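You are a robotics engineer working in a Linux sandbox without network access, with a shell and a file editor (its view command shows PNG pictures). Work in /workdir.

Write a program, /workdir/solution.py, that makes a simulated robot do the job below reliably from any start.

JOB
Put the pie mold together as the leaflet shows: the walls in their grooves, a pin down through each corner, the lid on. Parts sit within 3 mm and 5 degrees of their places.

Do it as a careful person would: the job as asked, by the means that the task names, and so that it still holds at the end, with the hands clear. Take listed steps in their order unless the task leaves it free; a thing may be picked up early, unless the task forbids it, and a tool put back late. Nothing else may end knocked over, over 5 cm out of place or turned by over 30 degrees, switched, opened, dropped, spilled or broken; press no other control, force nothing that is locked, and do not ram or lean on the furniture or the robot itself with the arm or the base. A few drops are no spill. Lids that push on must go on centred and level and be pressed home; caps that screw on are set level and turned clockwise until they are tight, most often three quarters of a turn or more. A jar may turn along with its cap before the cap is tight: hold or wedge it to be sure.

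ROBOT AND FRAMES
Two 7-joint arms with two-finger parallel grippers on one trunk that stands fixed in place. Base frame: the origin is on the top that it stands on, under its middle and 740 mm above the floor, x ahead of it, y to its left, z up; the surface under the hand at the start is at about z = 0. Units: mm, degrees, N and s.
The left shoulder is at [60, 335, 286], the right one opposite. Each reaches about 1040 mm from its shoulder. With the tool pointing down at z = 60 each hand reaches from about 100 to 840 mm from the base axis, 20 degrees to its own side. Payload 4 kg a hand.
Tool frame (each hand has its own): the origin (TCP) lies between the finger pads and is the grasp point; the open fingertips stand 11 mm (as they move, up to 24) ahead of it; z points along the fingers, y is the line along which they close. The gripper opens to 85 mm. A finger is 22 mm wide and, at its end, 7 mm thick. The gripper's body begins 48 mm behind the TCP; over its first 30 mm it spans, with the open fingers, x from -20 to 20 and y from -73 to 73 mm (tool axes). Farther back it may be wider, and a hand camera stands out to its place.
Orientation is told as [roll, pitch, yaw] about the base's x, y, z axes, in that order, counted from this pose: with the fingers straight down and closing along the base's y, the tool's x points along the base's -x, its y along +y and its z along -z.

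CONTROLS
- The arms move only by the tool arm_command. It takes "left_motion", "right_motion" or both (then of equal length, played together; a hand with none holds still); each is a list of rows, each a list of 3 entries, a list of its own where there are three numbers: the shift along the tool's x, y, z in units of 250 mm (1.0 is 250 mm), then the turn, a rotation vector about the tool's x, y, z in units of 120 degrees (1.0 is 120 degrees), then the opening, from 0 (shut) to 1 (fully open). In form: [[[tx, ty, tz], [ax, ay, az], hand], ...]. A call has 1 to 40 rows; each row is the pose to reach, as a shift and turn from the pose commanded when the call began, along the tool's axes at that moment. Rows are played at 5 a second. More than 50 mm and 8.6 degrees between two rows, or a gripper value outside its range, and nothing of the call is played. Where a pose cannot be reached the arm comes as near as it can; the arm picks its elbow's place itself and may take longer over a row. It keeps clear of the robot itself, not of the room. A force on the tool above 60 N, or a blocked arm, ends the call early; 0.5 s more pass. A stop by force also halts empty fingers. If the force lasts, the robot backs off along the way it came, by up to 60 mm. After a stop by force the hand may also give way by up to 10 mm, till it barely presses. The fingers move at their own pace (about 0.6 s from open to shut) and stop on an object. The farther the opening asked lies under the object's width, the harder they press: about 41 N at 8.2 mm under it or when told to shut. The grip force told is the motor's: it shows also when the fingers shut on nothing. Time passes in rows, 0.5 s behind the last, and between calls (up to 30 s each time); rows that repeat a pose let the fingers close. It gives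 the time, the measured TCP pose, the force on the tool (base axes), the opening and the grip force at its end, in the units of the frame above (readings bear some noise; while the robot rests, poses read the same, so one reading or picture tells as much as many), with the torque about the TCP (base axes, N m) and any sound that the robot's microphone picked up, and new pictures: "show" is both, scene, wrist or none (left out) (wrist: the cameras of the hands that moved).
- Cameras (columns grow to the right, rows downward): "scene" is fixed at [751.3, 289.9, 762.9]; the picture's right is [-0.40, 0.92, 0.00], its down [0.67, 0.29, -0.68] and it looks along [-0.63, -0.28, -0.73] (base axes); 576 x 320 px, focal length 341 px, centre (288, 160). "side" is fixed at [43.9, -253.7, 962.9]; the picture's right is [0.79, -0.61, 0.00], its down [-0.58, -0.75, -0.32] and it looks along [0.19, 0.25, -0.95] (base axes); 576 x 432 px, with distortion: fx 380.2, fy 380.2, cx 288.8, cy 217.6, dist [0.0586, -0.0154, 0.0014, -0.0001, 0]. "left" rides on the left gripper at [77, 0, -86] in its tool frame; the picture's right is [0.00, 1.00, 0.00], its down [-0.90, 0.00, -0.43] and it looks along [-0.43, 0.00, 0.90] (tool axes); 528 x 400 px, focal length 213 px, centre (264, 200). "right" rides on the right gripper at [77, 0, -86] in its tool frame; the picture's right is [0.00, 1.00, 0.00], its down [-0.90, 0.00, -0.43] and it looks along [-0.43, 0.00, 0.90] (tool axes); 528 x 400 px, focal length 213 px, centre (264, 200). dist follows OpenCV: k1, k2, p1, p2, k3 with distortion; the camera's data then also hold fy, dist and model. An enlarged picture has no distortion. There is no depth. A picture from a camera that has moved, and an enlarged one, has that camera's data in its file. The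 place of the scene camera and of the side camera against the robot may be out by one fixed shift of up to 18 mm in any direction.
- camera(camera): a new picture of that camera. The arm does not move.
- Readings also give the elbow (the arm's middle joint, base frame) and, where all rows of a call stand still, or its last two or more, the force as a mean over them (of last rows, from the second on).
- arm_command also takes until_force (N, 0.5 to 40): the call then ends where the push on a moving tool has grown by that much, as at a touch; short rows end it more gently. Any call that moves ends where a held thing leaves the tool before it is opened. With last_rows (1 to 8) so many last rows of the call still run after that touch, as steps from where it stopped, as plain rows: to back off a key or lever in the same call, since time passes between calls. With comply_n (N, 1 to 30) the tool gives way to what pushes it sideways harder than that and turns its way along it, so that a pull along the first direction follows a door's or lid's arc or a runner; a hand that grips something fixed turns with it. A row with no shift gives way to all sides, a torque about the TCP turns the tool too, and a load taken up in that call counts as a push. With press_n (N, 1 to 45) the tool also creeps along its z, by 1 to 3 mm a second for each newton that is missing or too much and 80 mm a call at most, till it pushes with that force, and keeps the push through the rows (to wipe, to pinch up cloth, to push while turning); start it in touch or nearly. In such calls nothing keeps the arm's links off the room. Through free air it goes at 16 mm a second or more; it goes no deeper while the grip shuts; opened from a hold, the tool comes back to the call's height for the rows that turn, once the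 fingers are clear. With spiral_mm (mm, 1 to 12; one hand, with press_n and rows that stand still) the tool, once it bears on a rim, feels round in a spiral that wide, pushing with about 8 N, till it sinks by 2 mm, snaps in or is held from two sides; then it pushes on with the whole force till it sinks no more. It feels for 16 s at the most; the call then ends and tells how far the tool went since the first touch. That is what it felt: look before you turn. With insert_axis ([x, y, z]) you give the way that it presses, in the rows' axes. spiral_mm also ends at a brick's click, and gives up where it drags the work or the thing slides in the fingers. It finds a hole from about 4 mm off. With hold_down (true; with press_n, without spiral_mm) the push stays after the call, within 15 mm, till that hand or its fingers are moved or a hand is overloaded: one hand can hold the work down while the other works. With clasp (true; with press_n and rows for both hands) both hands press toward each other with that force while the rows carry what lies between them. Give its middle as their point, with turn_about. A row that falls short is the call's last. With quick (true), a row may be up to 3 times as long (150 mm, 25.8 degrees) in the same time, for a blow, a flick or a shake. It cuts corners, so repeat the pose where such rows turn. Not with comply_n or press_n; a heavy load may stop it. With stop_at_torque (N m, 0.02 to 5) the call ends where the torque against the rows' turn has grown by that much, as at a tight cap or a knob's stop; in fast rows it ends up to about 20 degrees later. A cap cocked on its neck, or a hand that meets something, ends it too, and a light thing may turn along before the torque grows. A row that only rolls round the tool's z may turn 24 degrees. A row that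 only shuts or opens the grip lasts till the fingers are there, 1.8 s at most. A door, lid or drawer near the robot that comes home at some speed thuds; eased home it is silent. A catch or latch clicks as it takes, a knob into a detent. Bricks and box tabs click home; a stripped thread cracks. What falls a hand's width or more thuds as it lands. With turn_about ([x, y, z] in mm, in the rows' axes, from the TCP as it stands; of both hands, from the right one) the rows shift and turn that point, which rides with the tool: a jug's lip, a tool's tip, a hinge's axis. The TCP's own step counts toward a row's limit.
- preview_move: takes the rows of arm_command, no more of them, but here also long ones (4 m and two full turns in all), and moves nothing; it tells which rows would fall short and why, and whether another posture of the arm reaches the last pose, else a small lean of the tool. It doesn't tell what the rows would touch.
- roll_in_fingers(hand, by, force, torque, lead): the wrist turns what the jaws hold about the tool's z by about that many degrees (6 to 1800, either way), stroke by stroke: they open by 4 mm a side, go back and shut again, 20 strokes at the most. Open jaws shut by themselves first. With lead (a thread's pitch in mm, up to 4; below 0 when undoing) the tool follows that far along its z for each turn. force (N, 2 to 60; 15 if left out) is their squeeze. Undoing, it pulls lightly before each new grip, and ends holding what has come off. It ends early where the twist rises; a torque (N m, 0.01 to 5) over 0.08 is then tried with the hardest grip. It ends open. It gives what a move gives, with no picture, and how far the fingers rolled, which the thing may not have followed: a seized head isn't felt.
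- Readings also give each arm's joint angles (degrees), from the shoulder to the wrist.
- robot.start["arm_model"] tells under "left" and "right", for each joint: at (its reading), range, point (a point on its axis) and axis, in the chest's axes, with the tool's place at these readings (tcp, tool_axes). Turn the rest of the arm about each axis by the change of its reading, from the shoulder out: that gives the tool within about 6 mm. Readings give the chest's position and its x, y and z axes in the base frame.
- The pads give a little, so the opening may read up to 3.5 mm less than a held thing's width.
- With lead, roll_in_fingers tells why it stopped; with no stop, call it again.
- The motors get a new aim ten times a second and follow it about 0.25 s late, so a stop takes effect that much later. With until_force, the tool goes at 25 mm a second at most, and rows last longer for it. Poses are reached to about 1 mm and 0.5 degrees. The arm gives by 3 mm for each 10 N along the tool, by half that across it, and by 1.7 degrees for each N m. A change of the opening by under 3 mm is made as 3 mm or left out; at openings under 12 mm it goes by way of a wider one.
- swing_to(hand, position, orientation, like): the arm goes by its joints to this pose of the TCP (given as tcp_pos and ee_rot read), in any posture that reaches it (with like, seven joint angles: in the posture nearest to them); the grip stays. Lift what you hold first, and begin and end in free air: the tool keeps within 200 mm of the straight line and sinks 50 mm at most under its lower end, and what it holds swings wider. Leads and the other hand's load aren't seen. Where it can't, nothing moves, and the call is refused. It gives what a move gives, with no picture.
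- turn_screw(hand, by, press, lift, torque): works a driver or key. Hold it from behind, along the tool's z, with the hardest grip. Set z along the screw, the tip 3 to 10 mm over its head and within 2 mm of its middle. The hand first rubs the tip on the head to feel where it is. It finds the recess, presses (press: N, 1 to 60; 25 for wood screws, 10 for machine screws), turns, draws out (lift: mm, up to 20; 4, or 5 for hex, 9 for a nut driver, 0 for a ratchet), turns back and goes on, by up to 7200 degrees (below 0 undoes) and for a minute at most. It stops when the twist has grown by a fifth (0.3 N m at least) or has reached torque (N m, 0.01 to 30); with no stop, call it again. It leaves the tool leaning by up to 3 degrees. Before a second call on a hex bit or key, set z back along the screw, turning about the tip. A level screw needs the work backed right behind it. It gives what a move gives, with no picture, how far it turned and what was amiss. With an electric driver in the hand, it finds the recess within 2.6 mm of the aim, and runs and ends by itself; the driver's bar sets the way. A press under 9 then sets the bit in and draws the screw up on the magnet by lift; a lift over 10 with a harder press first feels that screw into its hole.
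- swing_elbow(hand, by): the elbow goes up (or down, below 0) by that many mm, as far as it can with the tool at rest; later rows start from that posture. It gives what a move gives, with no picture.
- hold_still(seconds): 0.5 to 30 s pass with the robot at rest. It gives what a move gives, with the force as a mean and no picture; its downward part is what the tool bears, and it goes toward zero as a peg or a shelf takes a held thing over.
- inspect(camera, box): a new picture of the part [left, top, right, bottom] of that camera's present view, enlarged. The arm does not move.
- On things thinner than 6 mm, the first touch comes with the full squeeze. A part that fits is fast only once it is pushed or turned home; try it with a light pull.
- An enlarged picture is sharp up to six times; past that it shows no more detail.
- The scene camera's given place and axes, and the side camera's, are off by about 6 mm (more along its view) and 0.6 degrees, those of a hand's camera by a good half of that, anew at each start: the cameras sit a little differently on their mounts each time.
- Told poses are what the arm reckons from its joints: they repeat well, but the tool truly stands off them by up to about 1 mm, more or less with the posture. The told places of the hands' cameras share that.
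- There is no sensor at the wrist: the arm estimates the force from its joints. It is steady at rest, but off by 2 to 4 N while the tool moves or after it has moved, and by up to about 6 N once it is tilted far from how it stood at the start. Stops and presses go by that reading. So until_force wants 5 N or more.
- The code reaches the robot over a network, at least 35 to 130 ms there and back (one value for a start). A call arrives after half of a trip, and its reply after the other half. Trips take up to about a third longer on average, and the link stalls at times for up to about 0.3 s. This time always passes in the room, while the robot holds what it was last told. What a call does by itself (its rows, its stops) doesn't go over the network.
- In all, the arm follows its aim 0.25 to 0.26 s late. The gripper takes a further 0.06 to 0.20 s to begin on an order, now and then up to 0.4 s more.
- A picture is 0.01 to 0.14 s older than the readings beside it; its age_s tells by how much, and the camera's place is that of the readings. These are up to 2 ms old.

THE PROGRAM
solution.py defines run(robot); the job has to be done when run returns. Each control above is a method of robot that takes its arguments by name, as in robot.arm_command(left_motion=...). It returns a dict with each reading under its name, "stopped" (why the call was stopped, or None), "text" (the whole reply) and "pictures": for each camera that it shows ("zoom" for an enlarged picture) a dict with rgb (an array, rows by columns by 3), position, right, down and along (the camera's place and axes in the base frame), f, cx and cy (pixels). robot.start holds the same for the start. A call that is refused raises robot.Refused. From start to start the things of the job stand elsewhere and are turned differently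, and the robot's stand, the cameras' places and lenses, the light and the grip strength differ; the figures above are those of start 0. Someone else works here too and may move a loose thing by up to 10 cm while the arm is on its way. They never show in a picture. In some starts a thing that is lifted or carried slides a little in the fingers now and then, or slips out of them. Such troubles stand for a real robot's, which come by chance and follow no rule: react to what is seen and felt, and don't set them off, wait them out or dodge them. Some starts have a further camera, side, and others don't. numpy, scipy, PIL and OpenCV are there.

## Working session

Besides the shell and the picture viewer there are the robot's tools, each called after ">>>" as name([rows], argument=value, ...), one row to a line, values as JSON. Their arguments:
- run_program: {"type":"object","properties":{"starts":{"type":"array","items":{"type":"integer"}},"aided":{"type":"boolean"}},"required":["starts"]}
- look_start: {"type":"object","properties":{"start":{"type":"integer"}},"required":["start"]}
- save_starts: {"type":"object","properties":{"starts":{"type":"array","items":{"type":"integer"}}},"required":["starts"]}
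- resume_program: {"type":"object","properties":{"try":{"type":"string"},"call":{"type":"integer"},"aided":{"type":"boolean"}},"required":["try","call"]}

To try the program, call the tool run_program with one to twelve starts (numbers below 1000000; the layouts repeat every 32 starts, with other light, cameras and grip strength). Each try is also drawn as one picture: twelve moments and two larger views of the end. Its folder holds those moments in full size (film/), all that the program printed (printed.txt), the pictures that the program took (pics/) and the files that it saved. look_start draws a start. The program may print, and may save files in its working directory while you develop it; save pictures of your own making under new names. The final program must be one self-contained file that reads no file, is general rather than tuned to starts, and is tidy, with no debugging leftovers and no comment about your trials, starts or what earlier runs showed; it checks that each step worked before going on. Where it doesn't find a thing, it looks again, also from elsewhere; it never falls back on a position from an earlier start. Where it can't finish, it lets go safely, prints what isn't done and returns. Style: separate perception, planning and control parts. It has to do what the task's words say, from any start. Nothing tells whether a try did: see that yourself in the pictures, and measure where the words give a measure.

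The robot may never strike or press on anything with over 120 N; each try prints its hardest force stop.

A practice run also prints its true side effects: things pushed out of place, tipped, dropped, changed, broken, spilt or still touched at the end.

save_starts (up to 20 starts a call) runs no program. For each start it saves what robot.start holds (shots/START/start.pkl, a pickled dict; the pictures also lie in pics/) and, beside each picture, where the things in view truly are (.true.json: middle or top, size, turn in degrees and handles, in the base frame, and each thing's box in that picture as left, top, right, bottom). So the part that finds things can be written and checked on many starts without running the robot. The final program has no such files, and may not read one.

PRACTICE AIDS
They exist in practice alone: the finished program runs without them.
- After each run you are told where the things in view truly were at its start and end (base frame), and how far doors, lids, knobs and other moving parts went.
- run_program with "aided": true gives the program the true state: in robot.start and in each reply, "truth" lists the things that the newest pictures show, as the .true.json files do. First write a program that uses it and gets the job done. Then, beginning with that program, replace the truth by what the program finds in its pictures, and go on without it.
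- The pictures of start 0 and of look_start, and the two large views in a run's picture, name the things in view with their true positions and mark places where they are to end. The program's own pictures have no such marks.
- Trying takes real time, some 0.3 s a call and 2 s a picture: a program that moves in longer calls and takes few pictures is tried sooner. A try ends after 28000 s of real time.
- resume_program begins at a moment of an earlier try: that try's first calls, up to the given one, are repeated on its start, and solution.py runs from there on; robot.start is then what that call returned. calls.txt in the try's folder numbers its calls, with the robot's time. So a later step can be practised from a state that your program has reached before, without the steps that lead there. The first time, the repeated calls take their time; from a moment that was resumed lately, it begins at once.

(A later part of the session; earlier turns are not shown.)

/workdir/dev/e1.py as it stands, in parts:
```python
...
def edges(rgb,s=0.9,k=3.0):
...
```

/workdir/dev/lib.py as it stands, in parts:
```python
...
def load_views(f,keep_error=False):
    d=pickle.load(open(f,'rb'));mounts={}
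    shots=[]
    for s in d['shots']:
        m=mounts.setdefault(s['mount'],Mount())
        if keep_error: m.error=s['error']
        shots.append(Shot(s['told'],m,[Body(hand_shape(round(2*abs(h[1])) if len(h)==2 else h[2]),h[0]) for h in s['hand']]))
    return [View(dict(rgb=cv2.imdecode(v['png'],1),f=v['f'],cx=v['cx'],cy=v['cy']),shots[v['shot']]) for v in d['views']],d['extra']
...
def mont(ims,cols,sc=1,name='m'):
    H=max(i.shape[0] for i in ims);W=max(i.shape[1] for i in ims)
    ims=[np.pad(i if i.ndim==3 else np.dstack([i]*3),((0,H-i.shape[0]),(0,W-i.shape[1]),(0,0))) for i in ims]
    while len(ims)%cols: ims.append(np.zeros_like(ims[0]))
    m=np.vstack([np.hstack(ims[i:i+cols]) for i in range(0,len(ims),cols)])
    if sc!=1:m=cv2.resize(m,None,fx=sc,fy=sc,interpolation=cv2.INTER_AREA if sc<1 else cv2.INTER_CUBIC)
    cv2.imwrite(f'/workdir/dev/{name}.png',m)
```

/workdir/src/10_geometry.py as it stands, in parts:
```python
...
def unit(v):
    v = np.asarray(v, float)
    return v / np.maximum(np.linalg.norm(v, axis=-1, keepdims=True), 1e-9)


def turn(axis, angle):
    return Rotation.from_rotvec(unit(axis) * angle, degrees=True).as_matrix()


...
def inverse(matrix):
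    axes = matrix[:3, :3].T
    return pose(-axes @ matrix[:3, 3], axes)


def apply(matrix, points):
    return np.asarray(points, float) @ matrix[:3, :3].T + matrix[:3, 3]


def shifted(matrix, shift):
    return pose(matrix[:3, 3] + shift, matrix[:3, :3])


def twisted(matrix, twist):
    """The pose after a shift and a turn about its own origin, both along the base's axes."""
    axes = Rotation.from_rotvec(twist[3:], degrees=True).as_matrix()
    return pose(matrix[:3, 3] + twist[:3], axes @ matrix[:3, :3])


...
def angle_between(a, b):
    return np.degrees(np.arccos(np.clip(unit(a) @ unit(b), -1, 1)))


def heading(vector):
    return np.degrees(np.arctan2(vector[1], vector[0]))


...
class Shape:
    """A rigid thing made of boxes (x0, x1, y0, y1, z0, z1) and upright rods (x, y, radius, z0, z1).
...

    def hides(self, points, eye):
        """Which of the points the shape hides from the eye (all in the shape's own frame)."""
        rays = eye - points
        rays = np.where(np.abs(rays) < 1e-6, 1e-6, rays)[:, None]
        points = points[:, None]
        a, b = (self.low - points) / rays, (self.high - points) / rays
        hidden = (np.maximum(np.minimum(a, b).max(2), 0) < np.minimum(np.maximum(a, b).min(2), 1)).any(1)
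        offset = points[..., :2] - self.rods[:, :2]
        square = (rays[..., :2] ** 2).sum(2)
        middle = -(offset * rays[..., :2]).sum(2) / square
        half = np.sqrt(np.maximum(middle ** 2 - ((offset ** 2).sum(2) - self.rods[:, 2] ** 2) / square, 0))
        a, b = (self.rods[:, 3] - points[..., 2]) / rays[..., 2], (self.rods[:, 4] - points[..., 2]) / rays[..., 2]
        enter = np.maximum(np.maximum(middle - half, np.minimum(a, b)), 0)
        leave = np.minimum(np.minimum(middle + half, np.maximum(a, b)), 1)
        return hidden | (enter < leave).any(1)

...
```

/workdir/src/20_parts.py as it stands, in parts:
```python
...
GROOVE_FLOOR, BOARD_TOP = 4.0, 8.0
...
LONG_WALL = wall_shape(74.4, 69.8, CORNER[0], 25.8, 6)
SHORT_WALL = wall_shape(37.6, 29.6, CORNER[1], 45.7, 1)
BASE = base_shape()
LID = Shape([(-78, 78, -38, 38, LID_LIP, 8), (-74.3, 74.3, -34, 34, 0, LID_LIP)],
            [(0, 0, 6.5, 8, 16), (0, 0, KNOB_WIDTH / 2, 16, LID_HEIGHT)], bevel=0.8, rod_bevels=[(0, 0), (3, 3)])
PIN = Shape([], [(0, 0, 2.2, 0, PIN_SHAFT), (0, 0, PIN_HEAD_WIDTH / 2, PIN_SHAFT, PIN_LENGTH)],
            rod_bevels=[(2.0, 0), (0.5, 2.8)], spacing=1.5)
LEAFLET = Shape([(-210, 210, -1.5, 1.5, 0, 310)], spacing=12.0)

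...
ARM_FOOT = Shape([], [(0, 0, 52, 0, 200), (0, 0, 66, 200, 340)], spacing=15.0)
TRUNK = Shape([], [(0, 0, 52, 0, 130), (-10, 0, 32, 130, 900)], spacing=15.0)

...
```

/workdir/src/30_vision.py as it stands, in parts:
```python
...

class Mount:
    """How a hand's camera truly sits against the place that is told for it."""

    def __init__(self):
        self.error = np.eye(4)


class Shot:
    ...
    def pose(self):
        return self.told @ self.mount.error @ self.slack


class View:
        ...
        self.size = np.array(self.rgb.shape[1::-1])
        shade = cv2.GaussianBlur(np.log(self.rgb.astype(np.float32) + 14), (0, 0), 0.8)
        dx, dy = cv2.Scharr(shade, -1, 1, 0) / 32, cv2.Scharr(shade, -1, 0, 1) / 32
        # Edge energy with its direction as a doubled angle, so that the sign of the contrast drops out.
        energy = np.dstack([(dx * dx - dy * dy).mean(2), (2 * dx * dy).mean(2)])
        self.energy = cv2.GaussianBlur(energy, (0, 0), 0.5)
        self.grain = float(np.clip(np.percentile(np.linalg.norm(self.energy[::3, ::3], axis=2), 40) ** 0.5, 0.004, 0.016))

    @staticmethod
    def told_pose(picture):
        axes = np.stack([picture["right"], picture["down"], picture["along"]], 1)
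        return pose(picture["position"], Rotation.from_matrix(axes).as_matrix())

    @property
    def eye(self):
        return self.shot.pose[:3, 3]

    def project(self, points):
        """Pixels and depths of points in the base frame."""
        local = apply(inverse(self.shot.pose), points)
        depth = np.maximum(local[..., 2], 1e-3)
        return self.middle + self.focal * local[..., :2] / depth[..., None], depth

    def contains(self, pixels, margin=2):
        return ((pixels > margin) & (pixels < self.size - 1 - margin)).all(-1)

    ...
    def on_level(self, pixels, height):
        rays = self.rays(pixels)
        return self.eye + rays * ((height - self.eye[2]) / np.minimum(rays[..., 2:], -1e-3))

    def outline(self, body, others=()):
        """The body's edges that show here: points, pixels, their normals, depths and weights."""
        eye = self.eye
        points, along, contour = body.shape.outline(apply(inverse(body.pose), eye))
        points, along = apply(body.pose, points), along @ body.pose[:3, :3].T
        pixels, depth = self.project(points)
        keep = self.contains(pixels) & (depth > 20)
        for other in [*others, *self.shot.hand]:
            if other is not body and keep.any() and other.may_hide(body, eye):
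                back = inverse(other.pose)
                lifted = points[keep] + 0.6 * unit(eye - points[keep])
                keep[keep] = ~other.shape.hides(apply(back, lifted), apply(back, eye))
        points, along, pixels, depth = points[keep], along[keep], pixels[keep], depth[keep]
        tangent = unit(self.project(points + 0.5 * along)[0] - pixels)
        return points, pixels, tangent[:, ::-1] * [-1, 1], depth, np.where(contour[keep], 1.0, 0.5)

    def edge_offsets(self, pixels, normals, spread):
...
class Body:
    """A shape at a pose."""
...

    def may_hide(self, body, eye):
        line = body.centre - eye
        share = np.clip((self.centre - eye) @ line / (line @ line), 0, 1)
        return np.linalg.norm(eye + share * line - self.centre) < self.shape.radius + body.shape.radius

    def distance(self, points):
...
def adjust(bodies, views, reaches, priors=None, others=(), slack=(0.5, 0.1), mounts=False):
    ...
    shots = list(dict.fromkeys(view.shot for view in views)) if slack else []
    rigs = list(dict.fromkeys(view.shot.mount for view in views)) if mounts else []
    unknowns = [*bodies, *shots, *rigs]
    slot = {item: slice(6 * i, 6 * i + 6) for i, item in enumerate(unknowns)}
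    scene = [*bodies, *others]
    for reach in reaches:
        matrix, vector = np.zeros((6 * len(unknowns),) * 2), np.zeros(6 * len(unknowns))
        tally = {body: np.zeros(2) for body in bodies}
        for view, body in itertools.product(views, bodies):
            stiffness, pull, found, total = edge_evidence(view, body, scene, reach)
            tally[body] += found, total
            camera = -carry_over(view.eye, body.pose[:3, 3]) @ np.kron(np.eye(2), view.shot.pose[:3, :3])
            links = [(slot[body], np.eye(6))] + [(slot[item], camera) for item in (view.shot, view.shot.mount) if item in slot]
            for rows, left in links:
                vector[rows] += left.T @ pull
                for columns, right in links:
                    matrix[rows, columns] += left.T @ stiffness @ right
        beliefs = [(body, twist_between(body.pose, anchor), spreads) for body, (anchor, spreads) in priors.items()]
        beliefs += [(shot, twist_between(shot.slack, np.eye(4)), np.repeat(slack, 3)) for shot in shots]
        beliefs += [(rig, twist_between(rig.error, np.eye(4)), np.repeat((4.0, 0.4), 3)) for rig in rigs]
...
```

View /workdir/dev/m.png

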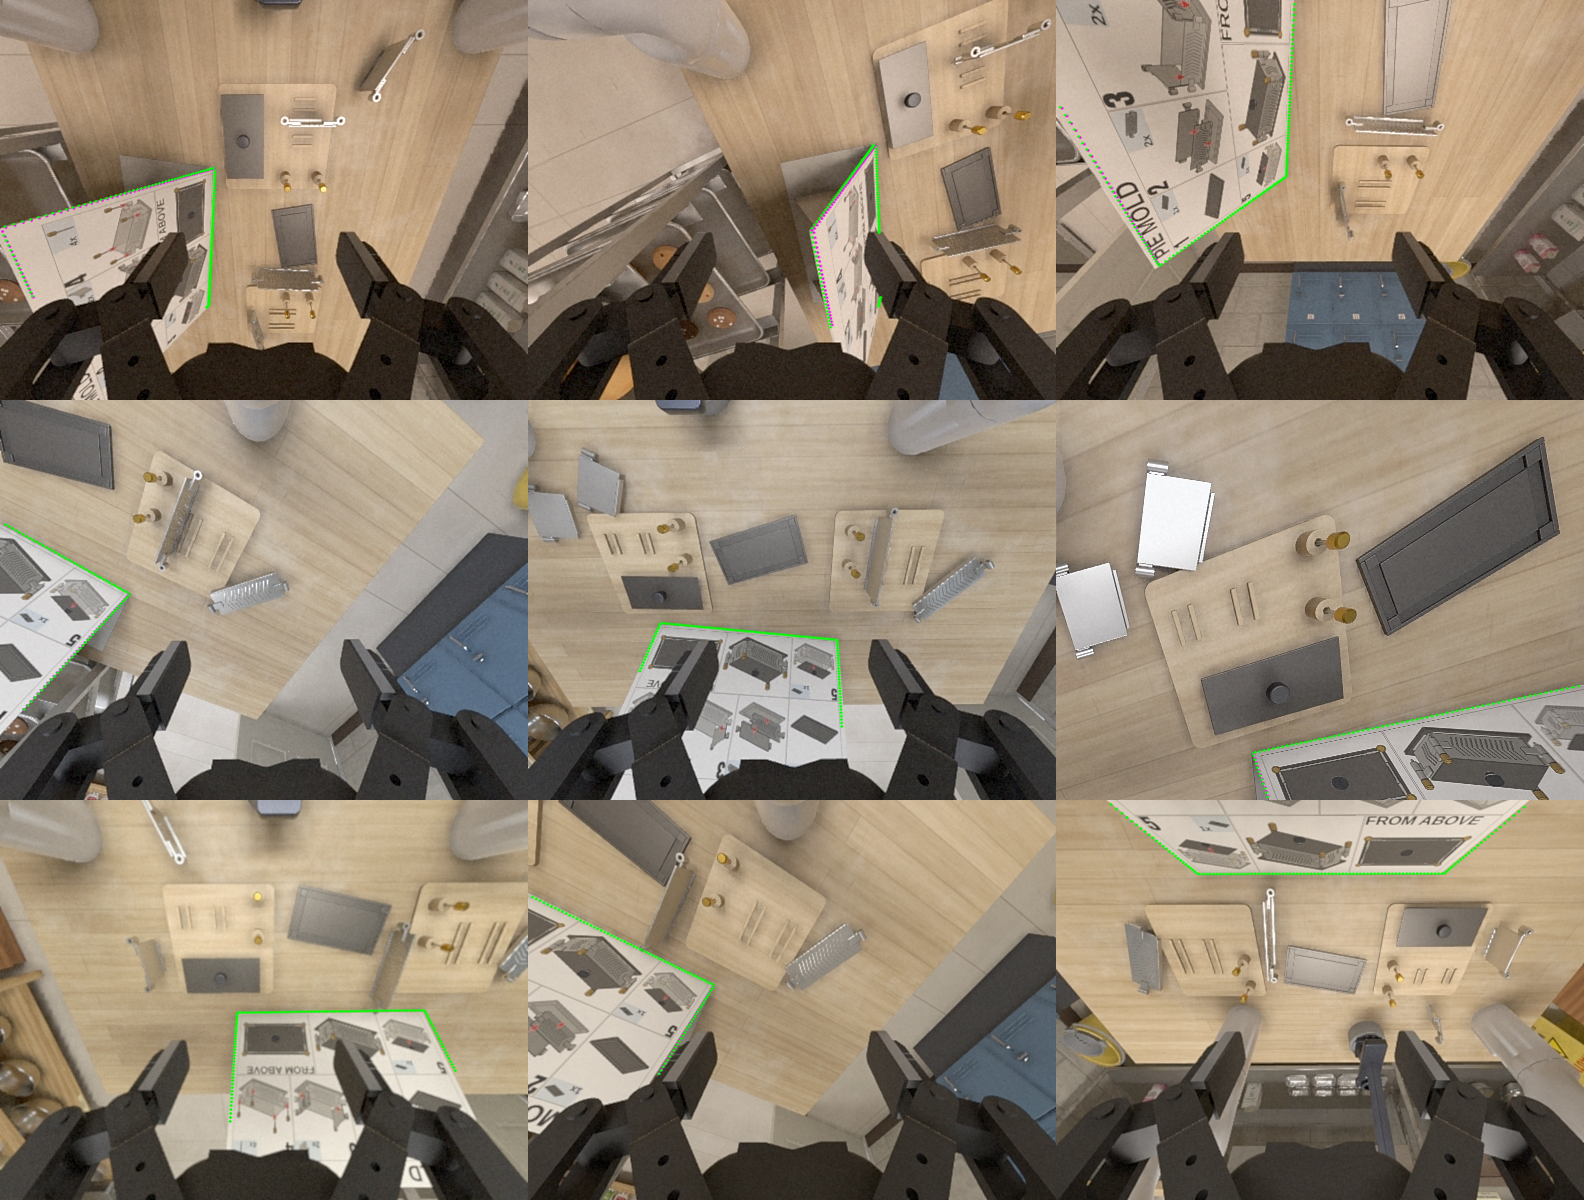

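```bash
cd /workdir; python - <<'E'
import re
p='src/20_parts.py'
s=open(p).read()
s=s.replace("LEAFLET = Shape([(-210, 210, -1.5, 1.5, 0, 310)], spacing=12.0)","LEAFLET = Shape([(-210, 210, -1.5, 1.5, 0, 297)], spacing=8.0)")
s=s.replace("TRUNK = Shape([], [(0, 0, 52, 0, 130), (-10, 0, 32, 130, 900)], spacing=15.0)","TRUNK = Shape([(-40, 70, -30, 30, 0, 130)], [(0, 0, 52, 0, 130), (-10, 0, 32, 130, 900)], spacing=15.0)")
open(p,'w').write(s)
p='src/30_vision.py'
s=open(p).read()
s=s.replace('''    @staticmethod
    def told_pose''','''    @functools.cached_property
    def edgels(self):
        """The pixels on edges, and the directions of these edges."""
        strength = np.sqrt(np.linalg.norm(self.energy, axis=2))
        angle = np.arctan2(self.energy[..., 1], self.energy[..., 0]) / 2
        normals = np.dstack([np.cos(angle), np.sin(angle)])
        pixels = np.dstack(np.meshgrid(*map(np.arange, self.size))).astype(np.float32)
        beside = np.maximum(*(cv2.remap(strength, pixels + side * normals, None, cv2.INTER_LINEAR) for side in (-1, 1)))
        ridge = (strength >= 0.97 * beside) & (strength > 2.4 * self.grain) & self.contains(pixels)
        return pixels[ridge], normals[ridge][:, ::-1] * [-1, 1]

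    @functools.cached_property
    def chamfer(self):
        """For each direction and pixel: how far away the nearest such edge is, in quarters of a pixel."""
        pixels, tangents = self.edgels
        maps = np.ones((DIRECTIONS, *self.size[::-1]), np.uint8)
        for slack in (-0.4, 0.4):
            maps[direction_bin(tangents, slack), pixels[:, 1].astype(int), pixels[:, 0].astype(int)] = 0
        return np.array([np.minimum(4 * cv2.distanceTransform(layer, cv2.DIST_L2, 3), 255) for layer in maps], np.uint8)

    @staticmethod
    def told_pose''')
s=s.replace('''class Mount:''','''DIRECTIONS = 12


def direction_bin(vectors, slack=0.0):
    return np.round(np.arctan2(vectors[..., 1], vectors[..., 0]) * (DIRECTIONS / np.pi) + slack).astype(int) % DIRECTIONS


class Mount:''')
s=s.replace('''    def outline(self, body, others=()):
        """The body's edges that show here: points, pixels, their normals, depths and weights."""
        eye = self.eye
        points, along, contour = body.shape.outline(apply(inverse(body.pose), eye))
        points, along = apply(body.pose, points), along @ body.pose[:3, :3].T
        pixels, depth = self.project(points)
        keep = self.contains(pixels) & (depth > 20)
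        for other in [*others, *self.shot.hand]:
            if other is not body and keep.any() and other.may_hide(body, eye):
                back = inverse(other.pose)
                lifted = points[keep] + 0.6 * unit(eye - points[keep])
                keep[keep] = ~other.shape.hides(apply(back, lifted), apply(back, eye))
        points, along, pixels, depth = points[keep], along[keep], pixels[keep], depth[keep]
        tangent = unit(self.project(points + 0.5 * along)[0] - pixels)
        return points, pixels, tangent[:, ::-1] * [-1, 1], depth, np.where(contour[keep], 1.0, 0.5)
''','''    def sees(self, points, others=()):
        """Which of the points are in the picture, and not behind the hand or the other bodies."""
        eye = self.eye
        pixels, depth = self.project(points)
        keep = self.contains(pixels) & (depth > 20)
        for other in [*others, *self.shot.hand]:
            if keep.any():
                lifted = points[keep] + 0.6 * unit(eye - points[keep])
                keep[keep] = ~other.hides(lifted, eye)
        return keep

    def may_see(self, body):
        pixel, depth = self.project(body.centre)
        return depth > 1 and self.contains(pixel, -1.5 * self.focal * body.shape.radius / depth)

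    def outline(self, body, others=()):
        """The body's edges that show here: points, pixels, their normals, depths and weights."""
        points, along, contour = body.shape.outline(apply(inverse(body.pose), self.eye))
        points, along = apply(body.pose, points), along @ body.pose[:3, :3].T
        keep = self.sees(points, [other for other in others if other is not body])
        points, along = points[keep], along[keep]
        pixels, depth = self.project(points)
        tangent = unit(self.project(points + 0.5 * along)[0] - pixels)
        return points, pixels, tangent[:, ::-1] * [-1, 1], depth, np.where(contour[keep], 1.0, 0.5)
''')
s=s.replace('''    def may_hide(self, body, eye):
        line = body.centre - eye
        share = np.clip((self.centre - eye) @ line / (line @ line), 0, 1)
        return np.linalg.norm(eye + share * line - self.centre) < self.shape.radius + body.shape.radius
''','''    def hides(self, points, eye):
        centre, rays = self.centre - eye, points - eye
        share = np.clip(rays @ centre / (rays * rays).sum(1), 0, 1)
        hidden = np.linalg.norm(share[:, None] * rays - centre, axis=1) < self.shape.radius
        if hidden.any():
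            back = inverse(self.pose)
            hidden[hidden] = self.shape.hides(apply(back, points[hidden]), apply(back, eye))
        return hidden
''')
s=s.replace('''        for view, body in itertools.product(views, bodies):
            stiffness''','''        for view, body in itertools.product(views, bodies):
            if not view.may_see(body):
                continue
            stiffness''')
open(p,'w').write(s)
E
cat > src/40_search.py <<'E'
# ======================================================================================
# Perception: searching the table for the parts
# ======================================================================================

def resting(shape, axes, floor):
    """The pose with these axes that has the shape's middle over the origin and its lowest point on floor."""
    middle = axes @ shape.centre
    return pose([-middle[0], -middle[1], floor - (shape.skeleton @ axes[2]).min()], axes)


def stances(shape):
    """The ways in which a part may stand or lie."""
    if shape is LEAFLET:
        return [pose(3 * Z, turn(X, -30))]
    if shape is BASE:
        return [np.eye(4)]
    leans = {LID: (0,), LONG_WALL: (0, 95, -90), SHORT_WALL: (0, 95, -80)}[shape]
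    return [resting(shape, turn(X, lean), floor) for lean in leans for floor in (0, BOARD_TOP)]


class Relief:
    """Where the views agree that a level edge runs, cell by cell over a piece of the table."""

    CELL, STOREY = 3.0, 6.0

    def __init__(self, views, low, high, others=()):
        self.low, self.others = np.asarray(low, float), others
        self.size = np.ceil((high - self.low) / self.CELL).astype(int)
        self.shots = {}
        for view in views:
            self.shots.setdefault(view.shot, []).append(view)
        self.levels = {}

    def level(self, storey):
        if storey not in self.levels:
            height = storey * self.STOREY
            coarse = np.maximum(self.size // 6, 2)
            spots = np.dstack(np.meshgrid(*((np.arange(n) + 0.5) / n for n in coarse))) * self.size * self.CELL + self.low
            spots = np.insert(spots.reshape(-1, 2), 2, height, axis=1)
            votes, voters = np.zeros((DIRECTIONS, *self.size[::-1]), np.float32), 0.0
            for views in self.shots.values():
                seen = np.any([view.sees(spots, self.others) for view in views], 0).reshape(coarse[::-1])
                if seen.any():
                    seen = cv2.resize(seen.astype(np.float32), tuple(self.size))
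                    votes += self._edges(views, height) * seen
                    voters = voters + seen
            self.levels[storey] = votes / (voters + 1.0)
        return self.levels[storey]

    def _edges(self, views, height):
        """The edges of one shot laid onto a level, less what its clutter would match by chance."""
        layers = np.zeros((DIRECTIONS, *self.size[::-1]), np.float32)
        for view in views:
            pixels, tangents = view.edgels
            points = view.on_level(pixels, height)[:, :2]
            along = view.on_level(pixels + tangents, height)[:, :2] - points
            cells = np.round((points - self.low) / self.CELL).astype(int)
            inside = ((cells >= 0) & (cells < self.size)).all(1)
            for slack in (-0.3, 0.3):
                layers[direction_bin(along[inside], slack), cells[inside, 1], cells[inside, 0]] = 1
        for layer in layers:
            layer[:] = np.minimum(2.2 * cv2.GaussianBlur(layer, (0, 0), 1.0), 1)
            layer -= 0.7 * cv2.blur(layer, (13, 13))
        return layers

    def candidates(self, shape, stance, count):
        """The poses, from a stance shifted and turned on the table, that fit the edges best."""
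        points, along = level_edges(shape, stance)
        pad = int(np.abs(points[:, :2]).max() * 1.5 / self.CELL) + 1
        storeys = np.round(points[:, 2] / self.STOREY).astype(int)
        padded = {s: np.pad(self.level(s), ((0, 0), (pad, pad), (pad, pad))) for s in set(storeys)}
        step = np.clip(400 / shape.radius, 3, 7.5)
        yaws = np.arange(0, 180 if shape in (BASE, LID) else 360, step)
        fits = np.zeros((len(yaws), *self.size[::-1]), np.float32)
        for fit, yaw in zip(fits, yaws):
            axes = turn(Z, yaw)
            cells = np.round((points @ axes.T)[:, :2] / self.CELL).astype(int) + pad
            for storey, direction, (x, y) in zip(storeys, direction_bin(along @ axes.T), cells):
                fit += padded[storey][direction, y:y + self.size[1], x:x + self.size[0]]
        found = []
        for _ in range(count):
            index, y, x = np.unravel_index(fits.argmax(), fits.shape)
            place = pose([*(self.low + self.CELL * np.array([x, y])), 0], turn(Z, yaws[index])) @ stance
            found.append((fits[index, y, x] / len(points), place))
            near = int(0.4 * shape.radius / self.CELL)
            fits[(index + np.arange(-4, 5)) % len(yaws), max(y - near, 0):y + near, max(x - near, 0):x + near] = 0
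        return found


def level_edges(shape, stance, count=64):
    """An even choice of the level edges that show from above."""
    eyes = [np.array([x, y, 450.0]) for x in (-150, 150) for y in (-150, 150)]
    points, along, _ = (np.concatenate(column) for column in zip(*(shape.outline(apply(inverse(stance), eye)) for eye in eyes)))
    points, along = apply(stance, points), along @ stance[:3, :3].T
    level = np.flatnonzero((np.abs(along[:, 2]) < 0.3) & (points[:, 2] < 100))
    picked = level[np.linspace(0, len(level) - 1, count).astype(int)]
    return points[picked], along[picked]


def edge_match(views, body, twists, tolerance, others=(), count=90):
    """How well the body's outline lies on edges after each of the twists about its middle."""
    centre = body.centre
    axes = Rotation.from_rotvec(twists[:, 3:], degrees=True).as_matrix()
    found, total = np.zeros(len(twists)), 0.0
    for view in views:
        points, _, normals, depth, weights = view.outline(body, others)
        if len(points) < 8:
            continue
        share = max(1.0, len(points) / count)
        picked = np.arange(0, len(points), share).astype(int)
        back = inverse(view.shot.pose)
        local = (points[picked] - centre) @ (back[:3, :3] @ axes).transpose(0, 2, 1) + apply(back, centre + twists[:, :3])[:, None]
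        pixels = np.clip(np.round(view.middle + view.focal * local[..., :2] / local[..., 2:]), 0, view.size - 1).astype(int)
        away = view.chamfer[direction_bin(normals[picked, ::-1] * [1, -1]), pixels[..., 1], pixels[..., 0]] / 4
        spread = np.maximum(tolerance * view.focal / depth[picked], 1.0)
        found += share * (1 / (1 + (away / spread) ** 2)) @ weights[picked]
        total += share * weights[picked].sum()
    return found / (total + 0.5 * len(body.shape.edges) / 4)


def shake_into_place(body, views, spreads, tolerances, others=(), samples=160):
    """A random search round the body's pose that narrows down on the best match. Gives that match."""
    random = np.random.default_rng(0)
    cover = np.diag(np.asarray(spreads, float) ** 2)
    for tolerance in tolerances:
        twists = random.multivariate_normal(np.zeros(6), cover, samples)
        twists[0] = 0
        match = edge_match(views, body, twists, tolerance, others)
        best = twists[np.argsort(-match)[:samples // 10]]
        step = np.average(best, 0, weights=1 / (2 + np.arange(len(best))))
        cover = 0.35 * cover + 0.65 * np.cov(best.T) + 0.3 * np.outer(step, step)
        body.pose = shifted(twisted(shifted(body.pose, -body.centre) , 0 * step), 0) if False else body.moved(step)
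    return match.max()
E
python - <<'E'
p='/workdir/src/40_search.py'
s=open(p).read()
s=s.replace("body.pose = shifted(twisted(shifted(body.pose, -body.centre) , 0 * step), 0) if False else body.moved(step)","body.pose = body.moved(step)")
open(p,'w').write(s)
p='/workdir/src/30_vision.py'
s=open(p).read()
s=s.replace('''    def hides(self, points, eye):
        centre, rays''','''    def moved(self, twist):
        """The pose after a twist about the body's middle."""
        return twisted(pose(self.centre), twist) @ shifted(self.pose, -self.centre)

    def hides(self, points, eye):
        centre, rays''')
open(p,'w').write(s)
E
cat >> dev/lib.py <<'E'
NAMES={'pie mold base':BASE,'long mold wall':LONG_WALL,'short mold wall':SHORT_WALL,'pie mold lid':LID,'corner pin':PIN,'leaflet':LEAFLET}
TAG={BASE:'base',LONG_WALL:'long',SHORT_WALL:'short',LID:'lid',PIN:'pin',LEAFLET:'leaf'}
SURVEYS=(2,3,5,7,9,12,17,18,19,25,28,31)
FIXED=[Body(ARM_FOOT,pose((60,330,0))),Body(ARM_FOOT,pose((60,-330,0))),Body(TRUNK,pose())]
def true_centre(t):
    c=np.array(t['centre'],float)
    if t['name']=='leaflet': c=c+turn(Z,t['yaw'])@[0,-19,0]
    return c
def nearest_truth(T,b):
    ts=[t for t in T if NAMES.get(t['name']) is b.shape]
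    if not ts: return None,999
    t=min(ts,key=lambda t:np.linalg.norm(true_centre(t)-b.centre))
    return t,np.linalg.norm(true_centre(t)-b.centre)
def descr(b):
    return '%s c=%s yaw=%.1f tilt=%.1f'%(TAG[b.shape],np.round(b.centre,1),heading(b.pose[:3,0]),angle_between(b.pose[:3,2],Z))
E
cat > dev/d1.py <<'E'
exec(open('/workdir/dev/lib.py').read())
for s in sys.argv[1:]:
    views,ex=load_views(f'/workdir/runs/009_start{s}/survey.pkl');T=ex['truth']
    t0=time.time()
    R=Relief(views,(-30,-520),np.array((870,620)),FIXED)
    for sh in (LEAFLET,BASE,LID,LONG_WALL,SHORT_WALL):
        c=sorted([(f,i,p) for i,st in enumerate(stances(sh)) for f,p in R.candidates(sh,st,5)],key=lambda x:-x[0])
        print(s,TAG[sh],'%.1fs'%(time.time()-t0),' '.join('%.2f/%d/%d'%(f,i,nearest_truth(T,Body(sh,p))[1]) for f,i,p in c[:14]))
    mont([np.clip(R.level(k).max(0)*400,0,255).astype(np.uint8) for k in (0,1,2,3,11,12)],6,1)
E
python dev/d1.py 7 9 31 2
```

```text
7 leaf 0.7s 0.45/0/381 0.45/0/319 0.44/0/213 0.44/0/226 0.44/0/114
7 base 1.0s 0.40/0/2 0.25/0/40 0.24/0/301 0.21/0/378 0.21/0/125
7 lid 2.2s 0.43/1/2 0.34/0/9 0.33/0/294 0.31/1/297 0.29/1/265 0.29/0/211 0.28/0/661 0.27/0/275 0.26/1/655 0.25/1/304
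7 long 3.9s 0.41/4/3 0.35/4/2 0.34/0/1 0.32/4/143 0.31/4/139 0.30/5/144 0.30/5/13 0.29/0/10 0.28/5/140 0.27/5/8 0.27/4/617 0.26/0/119 0.26/1/234 0.26/0/235
7 short 4.4s 0.36/5/166 0.33/4/167 0.32/0/472 0.32/0/3 0.31/5/129 0.30/4/716 0.30/1/4 0.30/0/460 0.29/0/5 0.29/0/481 0.29/1/11 0.28/4/128 0.28/4/304 0.28/4/733
9 leaf 0.6s 0.53/0/195 0.53/0/47 0.51/0/252 0.51/0/176 0.51/0/216
9 base 0.9s 0.41/0/0 0.29/0/251 0.28/0/295 0.25/0/185 0.23/0/453
9 lid 2.1s 0.47/1/2 0.37/0/302 0.36/0/9 0.33/1/288 0.30/0/211 0.29/0/316 0.28/0/188 0.26/1/55 0.24/1/631 0.22/1/62
9 long 3.7s 0.34/4/3 0.33/4/232 0.33/4/235 0.32/4/3 0.31/5/17 0.31/0/8 0.30/1/2 0.29/0/500 0.29/5/238 0.28/5/234 0.28/4/494 0.28/0/428 0.27/0/493 0.27/0/456
9 short 4.2s 0.40/2/3 0.37/4/214 0.37/5/214 0.36/3/5 0.34/0/3 0.33/5/192 0.32/4/241 0.32/4/192 0.31/1/11 0.31/4/4 0.30/0/249 0.30/4/595 0.29/0/255 0.29/0/7
31 leaf 0.6s 0.44/0/185 0.44/0/272 0.41/0/2 0.40/0/150 0.40/0/108
31 base 0.9s 0.39/0/3 0.27/0/48 0.26/0/200 0.23/0/42 0.23/0/222
31 lid 2.1s 0.44/1/3 0.43/0/8 0.32/0/210 0.31/1/211 0.27/0/345 0.26/0/356 0.25/0/261 0.23/1/425 0.21/1/347 0.20/1/184
31 long 3.7s 0.34/4/239 0.33/0/8 0.32/1/1 0.31/4/242 0.30/0/5 0.28/5/241 0.28/5/246 0.28/0/13 0.28/4/49 0.27/1/9 0.26/1/8 0.26/0/9 0.26/4/49 0.25/1/14
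31 short 4.3s 0.33/5/1 0.33/4/173 0.33/4/10 0.32/4/262 0.30/4/359 0.29/5/262 0.28/4/272 0.28/5/172 0.27/0/569 0.27/1/560 0.27/5/369 0.27/5/279 0.27/0/563 0.27/2/428
2 leaf 0.6s 0.50/0/476 0.50/0/613 0.45/0/662 0.45/0/535 0.44/0/292
2 base 0.9s 0.38/0/1 0.25/0/277 0.22/0/87 0.22/0/170 0.22/0/568
2 lid 2.2s 0.43/1/1 0.31/1/272 0.31/0/272 0.30/0/10 0.28/0/329 0.28/0/347 0.28/0/336 0.23/1/714 0.23/1/280 0.23/1/494
2 long 3.8s 0.33/4/209 0.31/4/212 0.29/5/214 0.29/5/214 0.29/1/1 0.29/5/464 0.26/4/50 0.26/1/10 0.26/1/6 0.26/1/448 0.26/4/49 0.26/0/465 0.26/0/9 0.25/5/470
2 short 4.4s 0.42/4/3 0.36/5/9 0.33/5/211 0.32/5/136 0.30/5/8 0.30/4/4 0.29/4/301 0.29/5/299 0.29/4/383 0.29/4/228 0.28/0/209 0.27/0/222 0.27/1/210 0.27/0/4
```

View /workdir/dev/m.png

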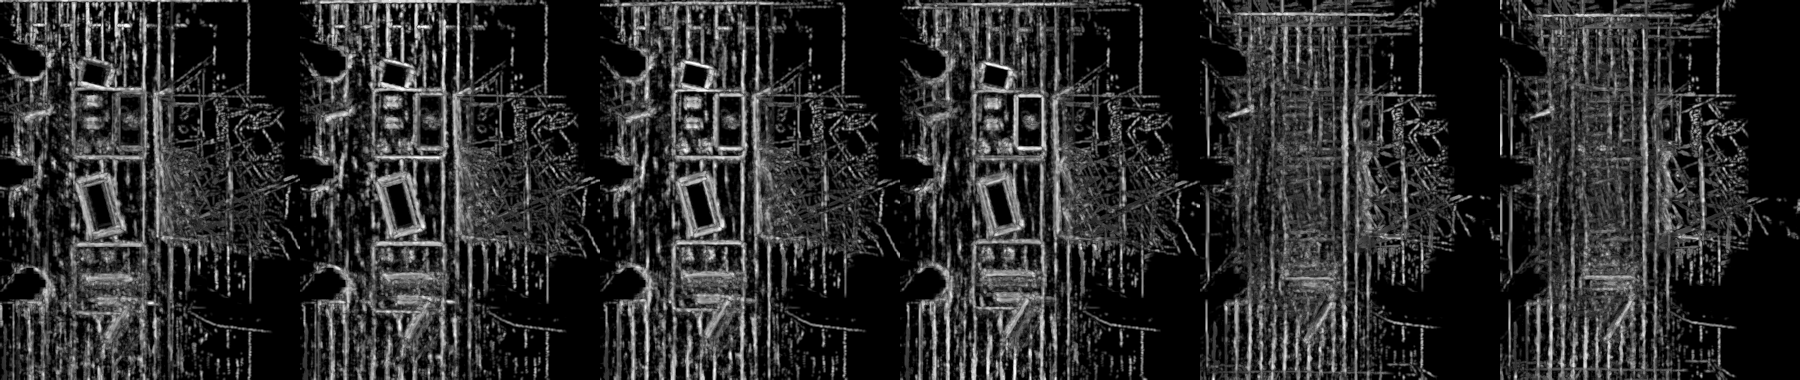

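```bash
cd /workdir; cat > dev/d2.py <<'E'
exec(open('/workdir/dev/lib.py').read())
ims=[]
for s,i in ((2,3),(2,4),(25,4),(25,0),(9,12),(9,4)):
    views,ex=load_views(f'/workdir/runs/009_start{s}/survey.pkl')
    v=views[i]
    st=np.sqrt(np.linalg.norm(v.energy,axis=2))
    px,_=v.edgels;px=px.astype(int)
    im=np.zeros_like(v.rgb);q=st[px[:,1],px[:,0]]
    col=np.where(q[:,None]>0.06,[255,255,255],np.where(q[:,None]>0.04,[0,255,0],np.where(q[:,None]>0.028,[0,0,255],[160,60,0])))
    im[px[:,1],px[:,0]]=col
    ims+=[v.rgb[:,:,::-1],im]
    print(v.grain)
mont(ims,4,0.9)
E
python dev/d2.py
```

```text
0.008281022310256958
0.00789964571595192
0.007458183448761702
0.004965208936482668
0.009473777376115322
0.00842454843223095
```

View /workdir/dev/m.png

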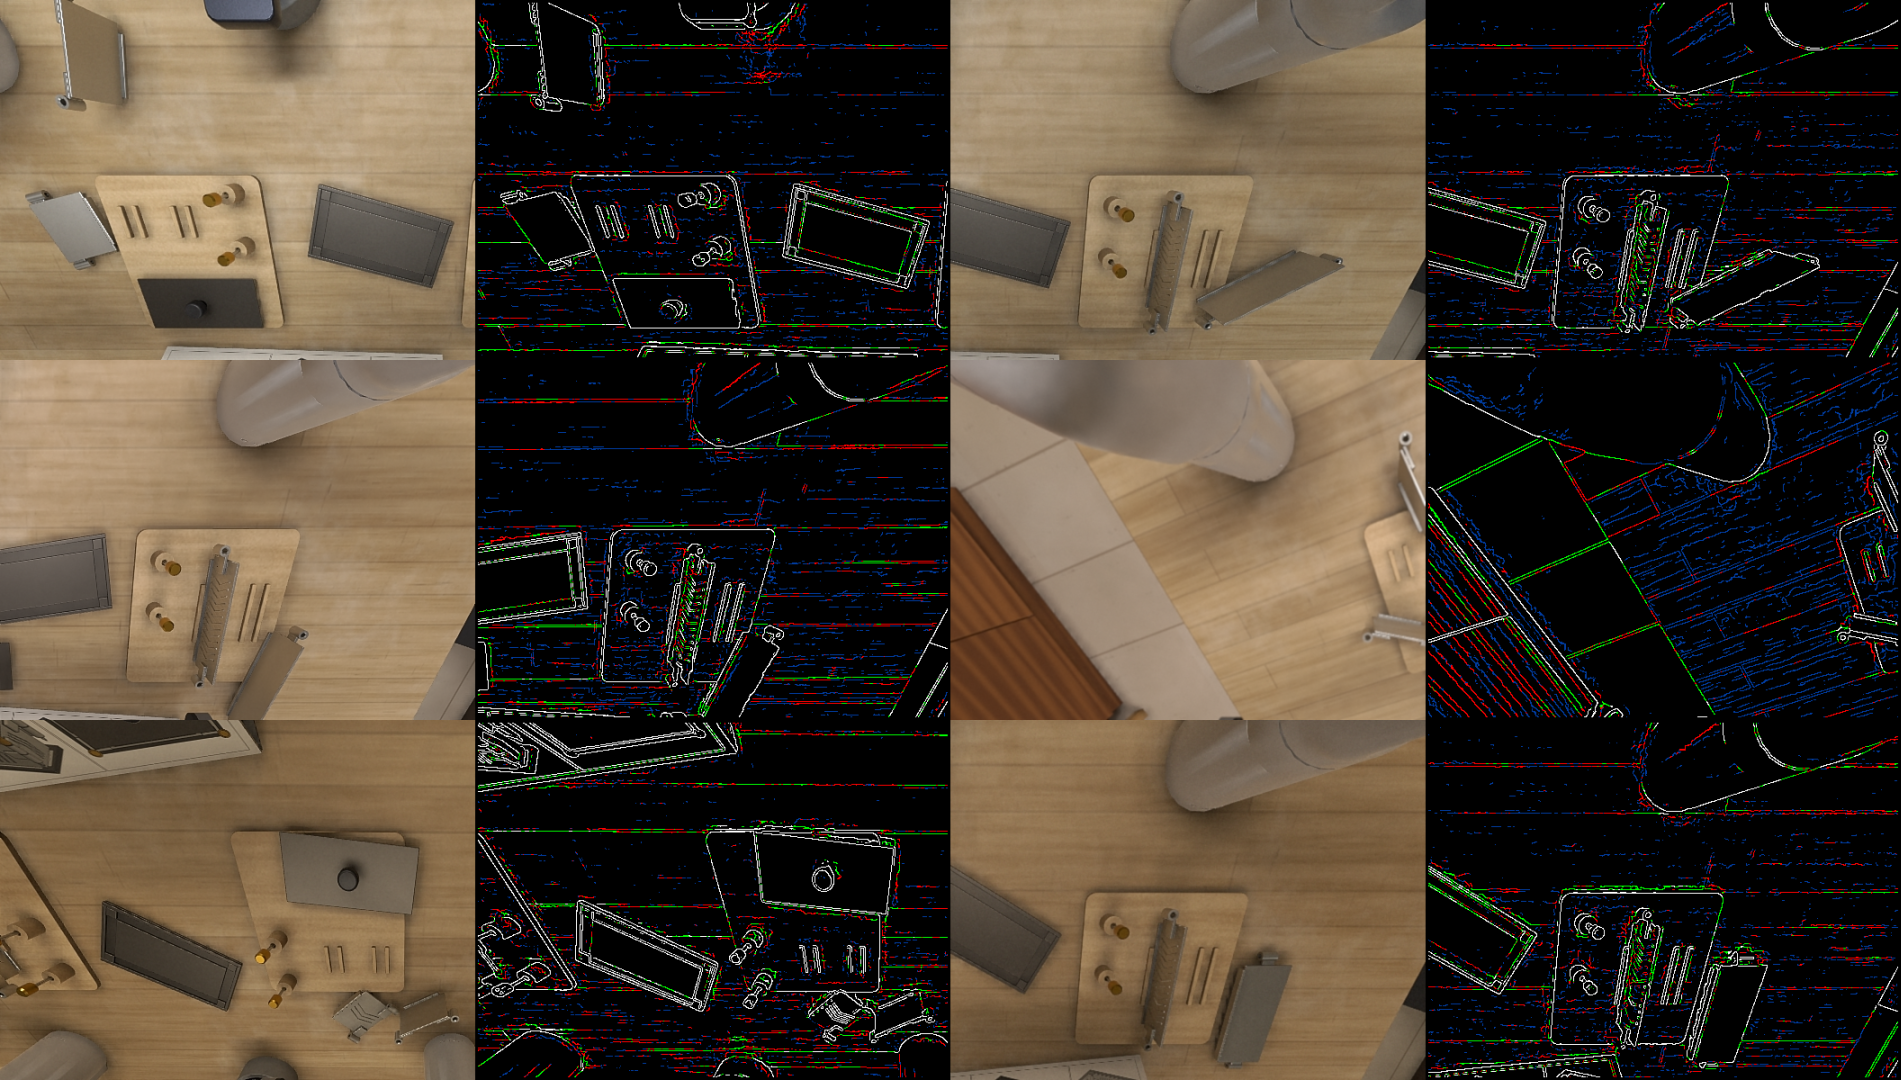

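```bash
cd /workdir; sed -i 's/(strength > 2.4 \* self.grain)/(strength > np.clip(6 * self.grain, 0.04, 0.06))/' src/30_vision.py; python dev/d1.py 2 3 5 7 9 12 17 18 19 25 28 31 | cut -c1-170
```

```text
2 leaf 0.6s 0.39/0/630 0.38/0/498 0.35/0/151 0.34/0/5 0.33/0/591
2 base 0.8s 0.38/0/1 0.22/0/41 0.22/0/170 0.18/0/163 0.18/0/274
2 lid 1.8s 0.41/1/3 0.31/0/10 0.29/1/272 0.28/0/273 0.21/1/494 0.21/1/34 0.21/0/32 0.20/1/503 0.19/0/503 0.19/0/497
2 long 3.2s 0.28/4/211 0.26/4/467 0.26/4/214 0.26/5/214 0.25/1/4 0.24/0/469 0.24/0/465 0.23/0/433 0.23/4/44 0.23/4/45 0.23/5/462 0.23/1/465 0.23/5/482 0.22/5/214
2 short 3.8s 0.41/4/3 0.37/5/9 0.31/5/138 0.29/5/211 0.28/4/381 0.27/5/384 0.27/5/8 0.27/0/215 0.27/4/4 0.26/0/1 0.26/0/239 0.25/4/136 0.25/4/282 0.25/0/224
3 leaf 0.6s 0.40/0/153 0.40/0/6 0.32/0/638 0.31/0/774 0.31/0/109
3 base 0.8s 0.38/0/1 0.30/0/42 0.20/0/42 0.20/0/99 0.20/0/179
3 lid 2.0s 0.40/1/2 0.35/0/6 0.28/0/130 0.26/1/121 0.25/0/34 0.24/1/34 0.22/1/118 0.21/0/157 0.20/1/38 0.20/0/119
3 long 3.6s 0.31/0/4 0.30/4/39 0.29/1/10 0.29/1/1 0.27/4/39 0.27/4/215 0.26/0/8 0.25/4/156 0.25/0/13 0.25/4/375 0.25/1/11 0.24/5/216 0.24/5/205 0.24/0/9
3 short 4.3s 0.33/0/3 0.33/4/333 0.31/1/10 0.29/0/9 0.29/5/335 0.29/0/2 0.28/0/621 0.28/4/339 0.28/0/7 0.27/4/333 0.27/1/14 0.26/1/622 0.26/1/630 0.25/1/491
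5 leaf 0.7s 0.37/0/3 0.37/0/151 0.29/0/103 0.29/0/181 0.28/0/107
5 base 0.9s 0.35/0/2 0.22/0/194 0.22/0/49 0.20/0/249 0.19/0/256
5 lid 2.0s 0.39/1/2 0.30/0/9 0.29/1/250 0.27/0/260 0.21/0/443 0.21/1/32 0.20/0/498 0.19/0/291 0.19/1/325 0.19/1/361
5 long 3.7s 0.34/0/1 0.29/5/132 0.29/4/139 0.28/2/5 0.28/4/5 0.28/4/329 0.27/0/8 0.27/3/4 0.27/5/325 0.25/1/8 0.24/4/5 0.24/4/127 0.24/5/132 0.23/5/325
5 short 4.4s 0.30/0/2 0.29/0/431 0.29/5/180 0.28/0/458 0.28/0/447 0.28/5/359 0.27/4/684 0.27/5/95 0.27/3/684 0.27/0/457 0.27/4/182 0.26/1/9 0.26/4/360 0.25/5/680
7 leaf 0.6s 0.43/0/4 0.43/0/153 0.35/0/102 0.34/0/191 0.34/0/179
7 base 0.8s 0.41/0/1 0.25/0/41 0.19/0/44 0.19/0/230 0.19/0/193
7 lid 1.8s 0.45/1/2 0.34/0/9 0.32/1/297 0.30/0/294 0.22/0/591 0.22/0/661 0.20/1/652 0.20/0/525 0.20/1/589 0.18/1/261
7 long 3.2s 0.37/4/3 0.34/0/1 0.31/4/3 0.29/5/144 0.29/4/143 0.28/0/7 0.27/4/365 0.26/5/142 0.25/5/364 0.25/4/141 0.24/1/8 0.24/5/366 0.24/0/42 0.24/5/7
7 short 3.7s 0.33/5/166 0.31/0/472 0.31/1/4 0.31/0/3 0.30/4/167 0.30/0/460 0.30/5/128 0.29/0/448 0.29/0/4 0.28/4/286 0.28/4/128 0.28/1/9 0.26/5/292 0.26/4/713
9 leaf 0.6s 0.48/0/3 0.48/0/153 0.38/0/108 0.38/0/185 0.35/0/189
9 base 0.8s 0.42/0/3 0.25/0/187 0.24/0/45 0.24/0/249 0.24/0/303
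9 lid 1.7s 0.50/1/2 0.39/0/8 0.33/0/302 0.31/1/288 0.26/1/55 0.26/0/55 0.24/0/634 0.22/0/139 0.22/1/631 0.22/1/523
9 long 3.2s 0.34/4/6 0.31/4/3 0.30/5/17 0.30/0/8 0.28/1/5 0.28/4/234 0.26/4/494 0.26/4/229 0.26/5/234 0.26/5/231 0.24/0/10 0.24/1/4 0.22/5/16 0.22/5/492
9 short 3.7s 0.35/0/3 0.35/2/3 0.35/5/214 0.34/4/214 0.33/5/192 0.31/4/192 0.30/1/11 0.30/3/5 0.30/4/4 0.28/0/7 0.28/4/217 0.28/4/224 0.27/5/3 0.27/5/231
12 leaf 0.6s 0.38/0/402 0.37/0/260 0.36/0/151 0.35/0/14 0.32/0/382
12 base 0.8s 0.44/0/2 0.25/0/41 0.24/0/177 0.21/0/55 0.20/0/281
12 lid 1.7s 0.46/1/1 0.37/0/10 0.29/0/284 0.27/1/277 0.26/1/34 0.24/0/407 0.24/0/32 0.21/0/415 0.21/1/497 0.21/1/35
12 long 3.1s 0.30/1/4 0.29/2/4 0.29/4/6 0.28/4/216 0.27/5/212 0.27/5/208 0.27/4/464 0.26/4/211 0.26/0/8 0.25/4/46 0.25/1/10 0.24/3/9 0.23/0/15 0.21/5/42
12 short 3.6s 0.32/0/5 0.31/1/2 0.31/0/8 0.30/4/128 0.29/4/125 0.29/5/125 0.29/5/122 0.28/1/13 0.27/5/300 0.26/4/306 0.26/2/638 0.26/2/621 0.25/0/8 0.25/1/470
17 leaf 0.6s 0.57/0/150 0.56/0/671 0.56/0/546 0.56/0/2 0.51/0/499
17 base 0.8s 0.44/0/2 0.26/0/226 0.24/0/58 0.20/0/52 0.20/0/196
17 lid 1.7s 0.45/1/1 0.33/0/232 0.30/0/397 0.29/0/390 0.28/1/229 0.27/0/10 0.24/1/394 0.24/1/388 0.22/0/468 0.22/1/56
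17 long 3.1s 0.33/5/228 0.32/1/1 0.31/5/231 0.28/3/4 0.27/4/235 0.27/2/5 0.27/4/223 0.26/4/3 0.25/1/423 0.25/4/442 0.25/5/441 0.25/1/9 0.24/0/8 0.24/5/8
17 short 3.7s 0.40/4/1 0.37/5/5 0.37/5/10 0.35/4/3 0.31/5/227 0.31/5/194 0.30/4/247 0.30/4/338 0.29/5/252 0.28/4/192 0.28/1/266 0.27/1/503 0.26/1/258 0.26/1/519
18 leaf 0.7s 0.41/0/6 0.40/0/153 0.36/0/186 0.35/0/139 0.31/0/549
18 base 1.0s 0.39/0/2 0.22/0/44 0.22/0/44 0.20/0/271 0.18/0/182
18 lid 2.4s 0.47/1/2 0.44/0/8 0.30/1/31 0.30/0/271 0.29/1/262 0.26/0/32 0.23/0/169 0.22/1/38 0.20/0/129 0.19/1/83
18 long 4.1s 0.26/0/6 0.26/0/8 0.25/4/352 0.25/1/18 0.25/0/19 0.24/4/343 0.24/4/108 0.23/1/6 0.23/5/109 0.23/4/109 0.23/5/110 0.22/5/296 0.22/4/348 0.22/5/346
18 short 4.6s 0.36/1/1 0.35/0/8 0.33/4/144 0.31/5/141 0.31/0/1 0.29/4/121 0.27/5/224 0.27/0/9 0.27/1/8 0.26/5/116 0.26/4/225 0.26/0/616 0.25/4/160 0.25/0/371
19 leaf 0.5s 0.51/0/153 0.51/0/2 0.40/0/184 0.40/0/109 0.37/0/228
19 base 0.8s 0.38/0/2 0.26/0/60 0.20/0/42 0.20/0/192 0.19/0/241
19 lid 1.7s 0.41/0/7 0.37/1/3 0.30/0/136 0.26/1/129 0.24/0/165 0.21/0/40 0.21/0/30 0.19/1/36 0.19/1/159 0.18/1/275
19 long 3.1s 0.36/1/1 0.35/0/8 0.31/5/200 0.30/4/5 0.28/5/198 0.27/1/8 0.27/2/4 0.26/0/9 0.26/3/4 0.25/4/205 0.25/4/54 0.24/4/3 0.23/4/202 0.22/1/38
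19 short 3.6s 0.31/4/0 0.30/0/429 0.29/1/483 0.29/1/423 0.29/0/483 0.29/1/5 0.28/1/447 0.28/0/453 0.27/0/11 0.27/5/8 0.27/4/270 0.26/5/344 0.25/0/507 0.25/4/178
25 leaf 0.5s 0.45/0/7 0.44/0/154 0.41/0/95 0.39/0/189 0.36/0/189
25 base 0.7s 0.45/0/2 0.29/0/40 0.25/0/180 0.22/0/99 0.22/0/47
25 lid 1.7s 0.44/0/7 0.42/1/1 0.32/0/186 0.28/1/177 0.24/0/388 0.23/0/290 0.23/0/215 0.21/1/376 0.21/1/34 0.21/1/35
25 long 3.2s 0.37/0/8 0.35/1/1 0.33/0/8 0.32/1/1 0.31/0/10 0.29/5/205 0.29/1/9 0.27/5/221 0.27/4/214 0.26/0/13 0.26/4/50 0.26/4/215 0.25/4/49 0.25/1/8
25 short 3.8s 0.35/0/8 0.34/1/2 0.33/5/170 0.32/1/612 0.32/4/171 0.32/0/618 0.31/0/613 0.31/1/609 0.31/1/615 0.30/0/607 0.29/1/603 0.29/0/611 0.28/4/261 0.27/4/326
28 leaf 0.6s 0.42/0/153 0.42/0/14 0.34/0/187 0.34/0/91 0.33/0/118
28 base 0.9s 0.35/0/4 0.26/0/50 0.19/0/52 0.18/0/296 0.18/0/201
28 lid 1.9s 0.38/1/3 0.37/0/10 0.33/0/189 0.29/1/189 0.21/1/30 0.21/0/154 0.20/1/148 0.20/1/163 0.20/0/150 0.19/0/149
28 long 3.4s 0.29/5/117 0.27/5/116 0.26/4/113 0.26/4/126 0.26/0/8 0.25/4/266 0.24/5/267 0.24/5/263 0.24/4/99 0.24/4/97 0.23/0/353 0.23/0/16 0.23/0/136 0.23/0/182
28 short 4.0s 0.33/4/5 0.30/5/5 0.29/4/169 0.28/0/4 0.28/5/170 0.27/4/250 0.26/4/298 0.26/4/385 0.26/5/245 0.25/0/256 0.25/0/262 0.25/1/10 0.25/5/385 0.25/0/3
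31 leaf 0.6s 0.39/0/2 0.39/0/150 0.38/0/448 0.38/0/307 0.34/0/188
31 base 0.8s 0.39/0/0 0.27/0/51 0.25/0/200 0.20/0/275 0.20/0/42
31 lid 1.7s 0.43/0/8 0.42/1/0 0.32/1/211 0.29/0/221 0.23/0/345 0.21/0/263 0.20/0/440 0.19/1/428 0.19/1/184 0.19/1/438
31 long 3.1s 0.31/0/8 0.31/1/1 0.31/0/2 0.31/5/243 0.30/5/241 0.30/4/239 0.29/4/242 0.27/1/8 0.26/0/12 0.26/0/9 0.24/1/8 0.24/4/49 0.23/4/43 0.23/4/407
31 short 3.7s 0.31/5/2 0.31/4/173 0.30/4/10 0.29/4/262 0.28/5/282 0.28/4/273 0.27/5/372 0.27/5/175 0.26/0/569 0.26/0/577 0.26/0/733 0.26/4/374 0.26/1/567 0.25/1/563
```

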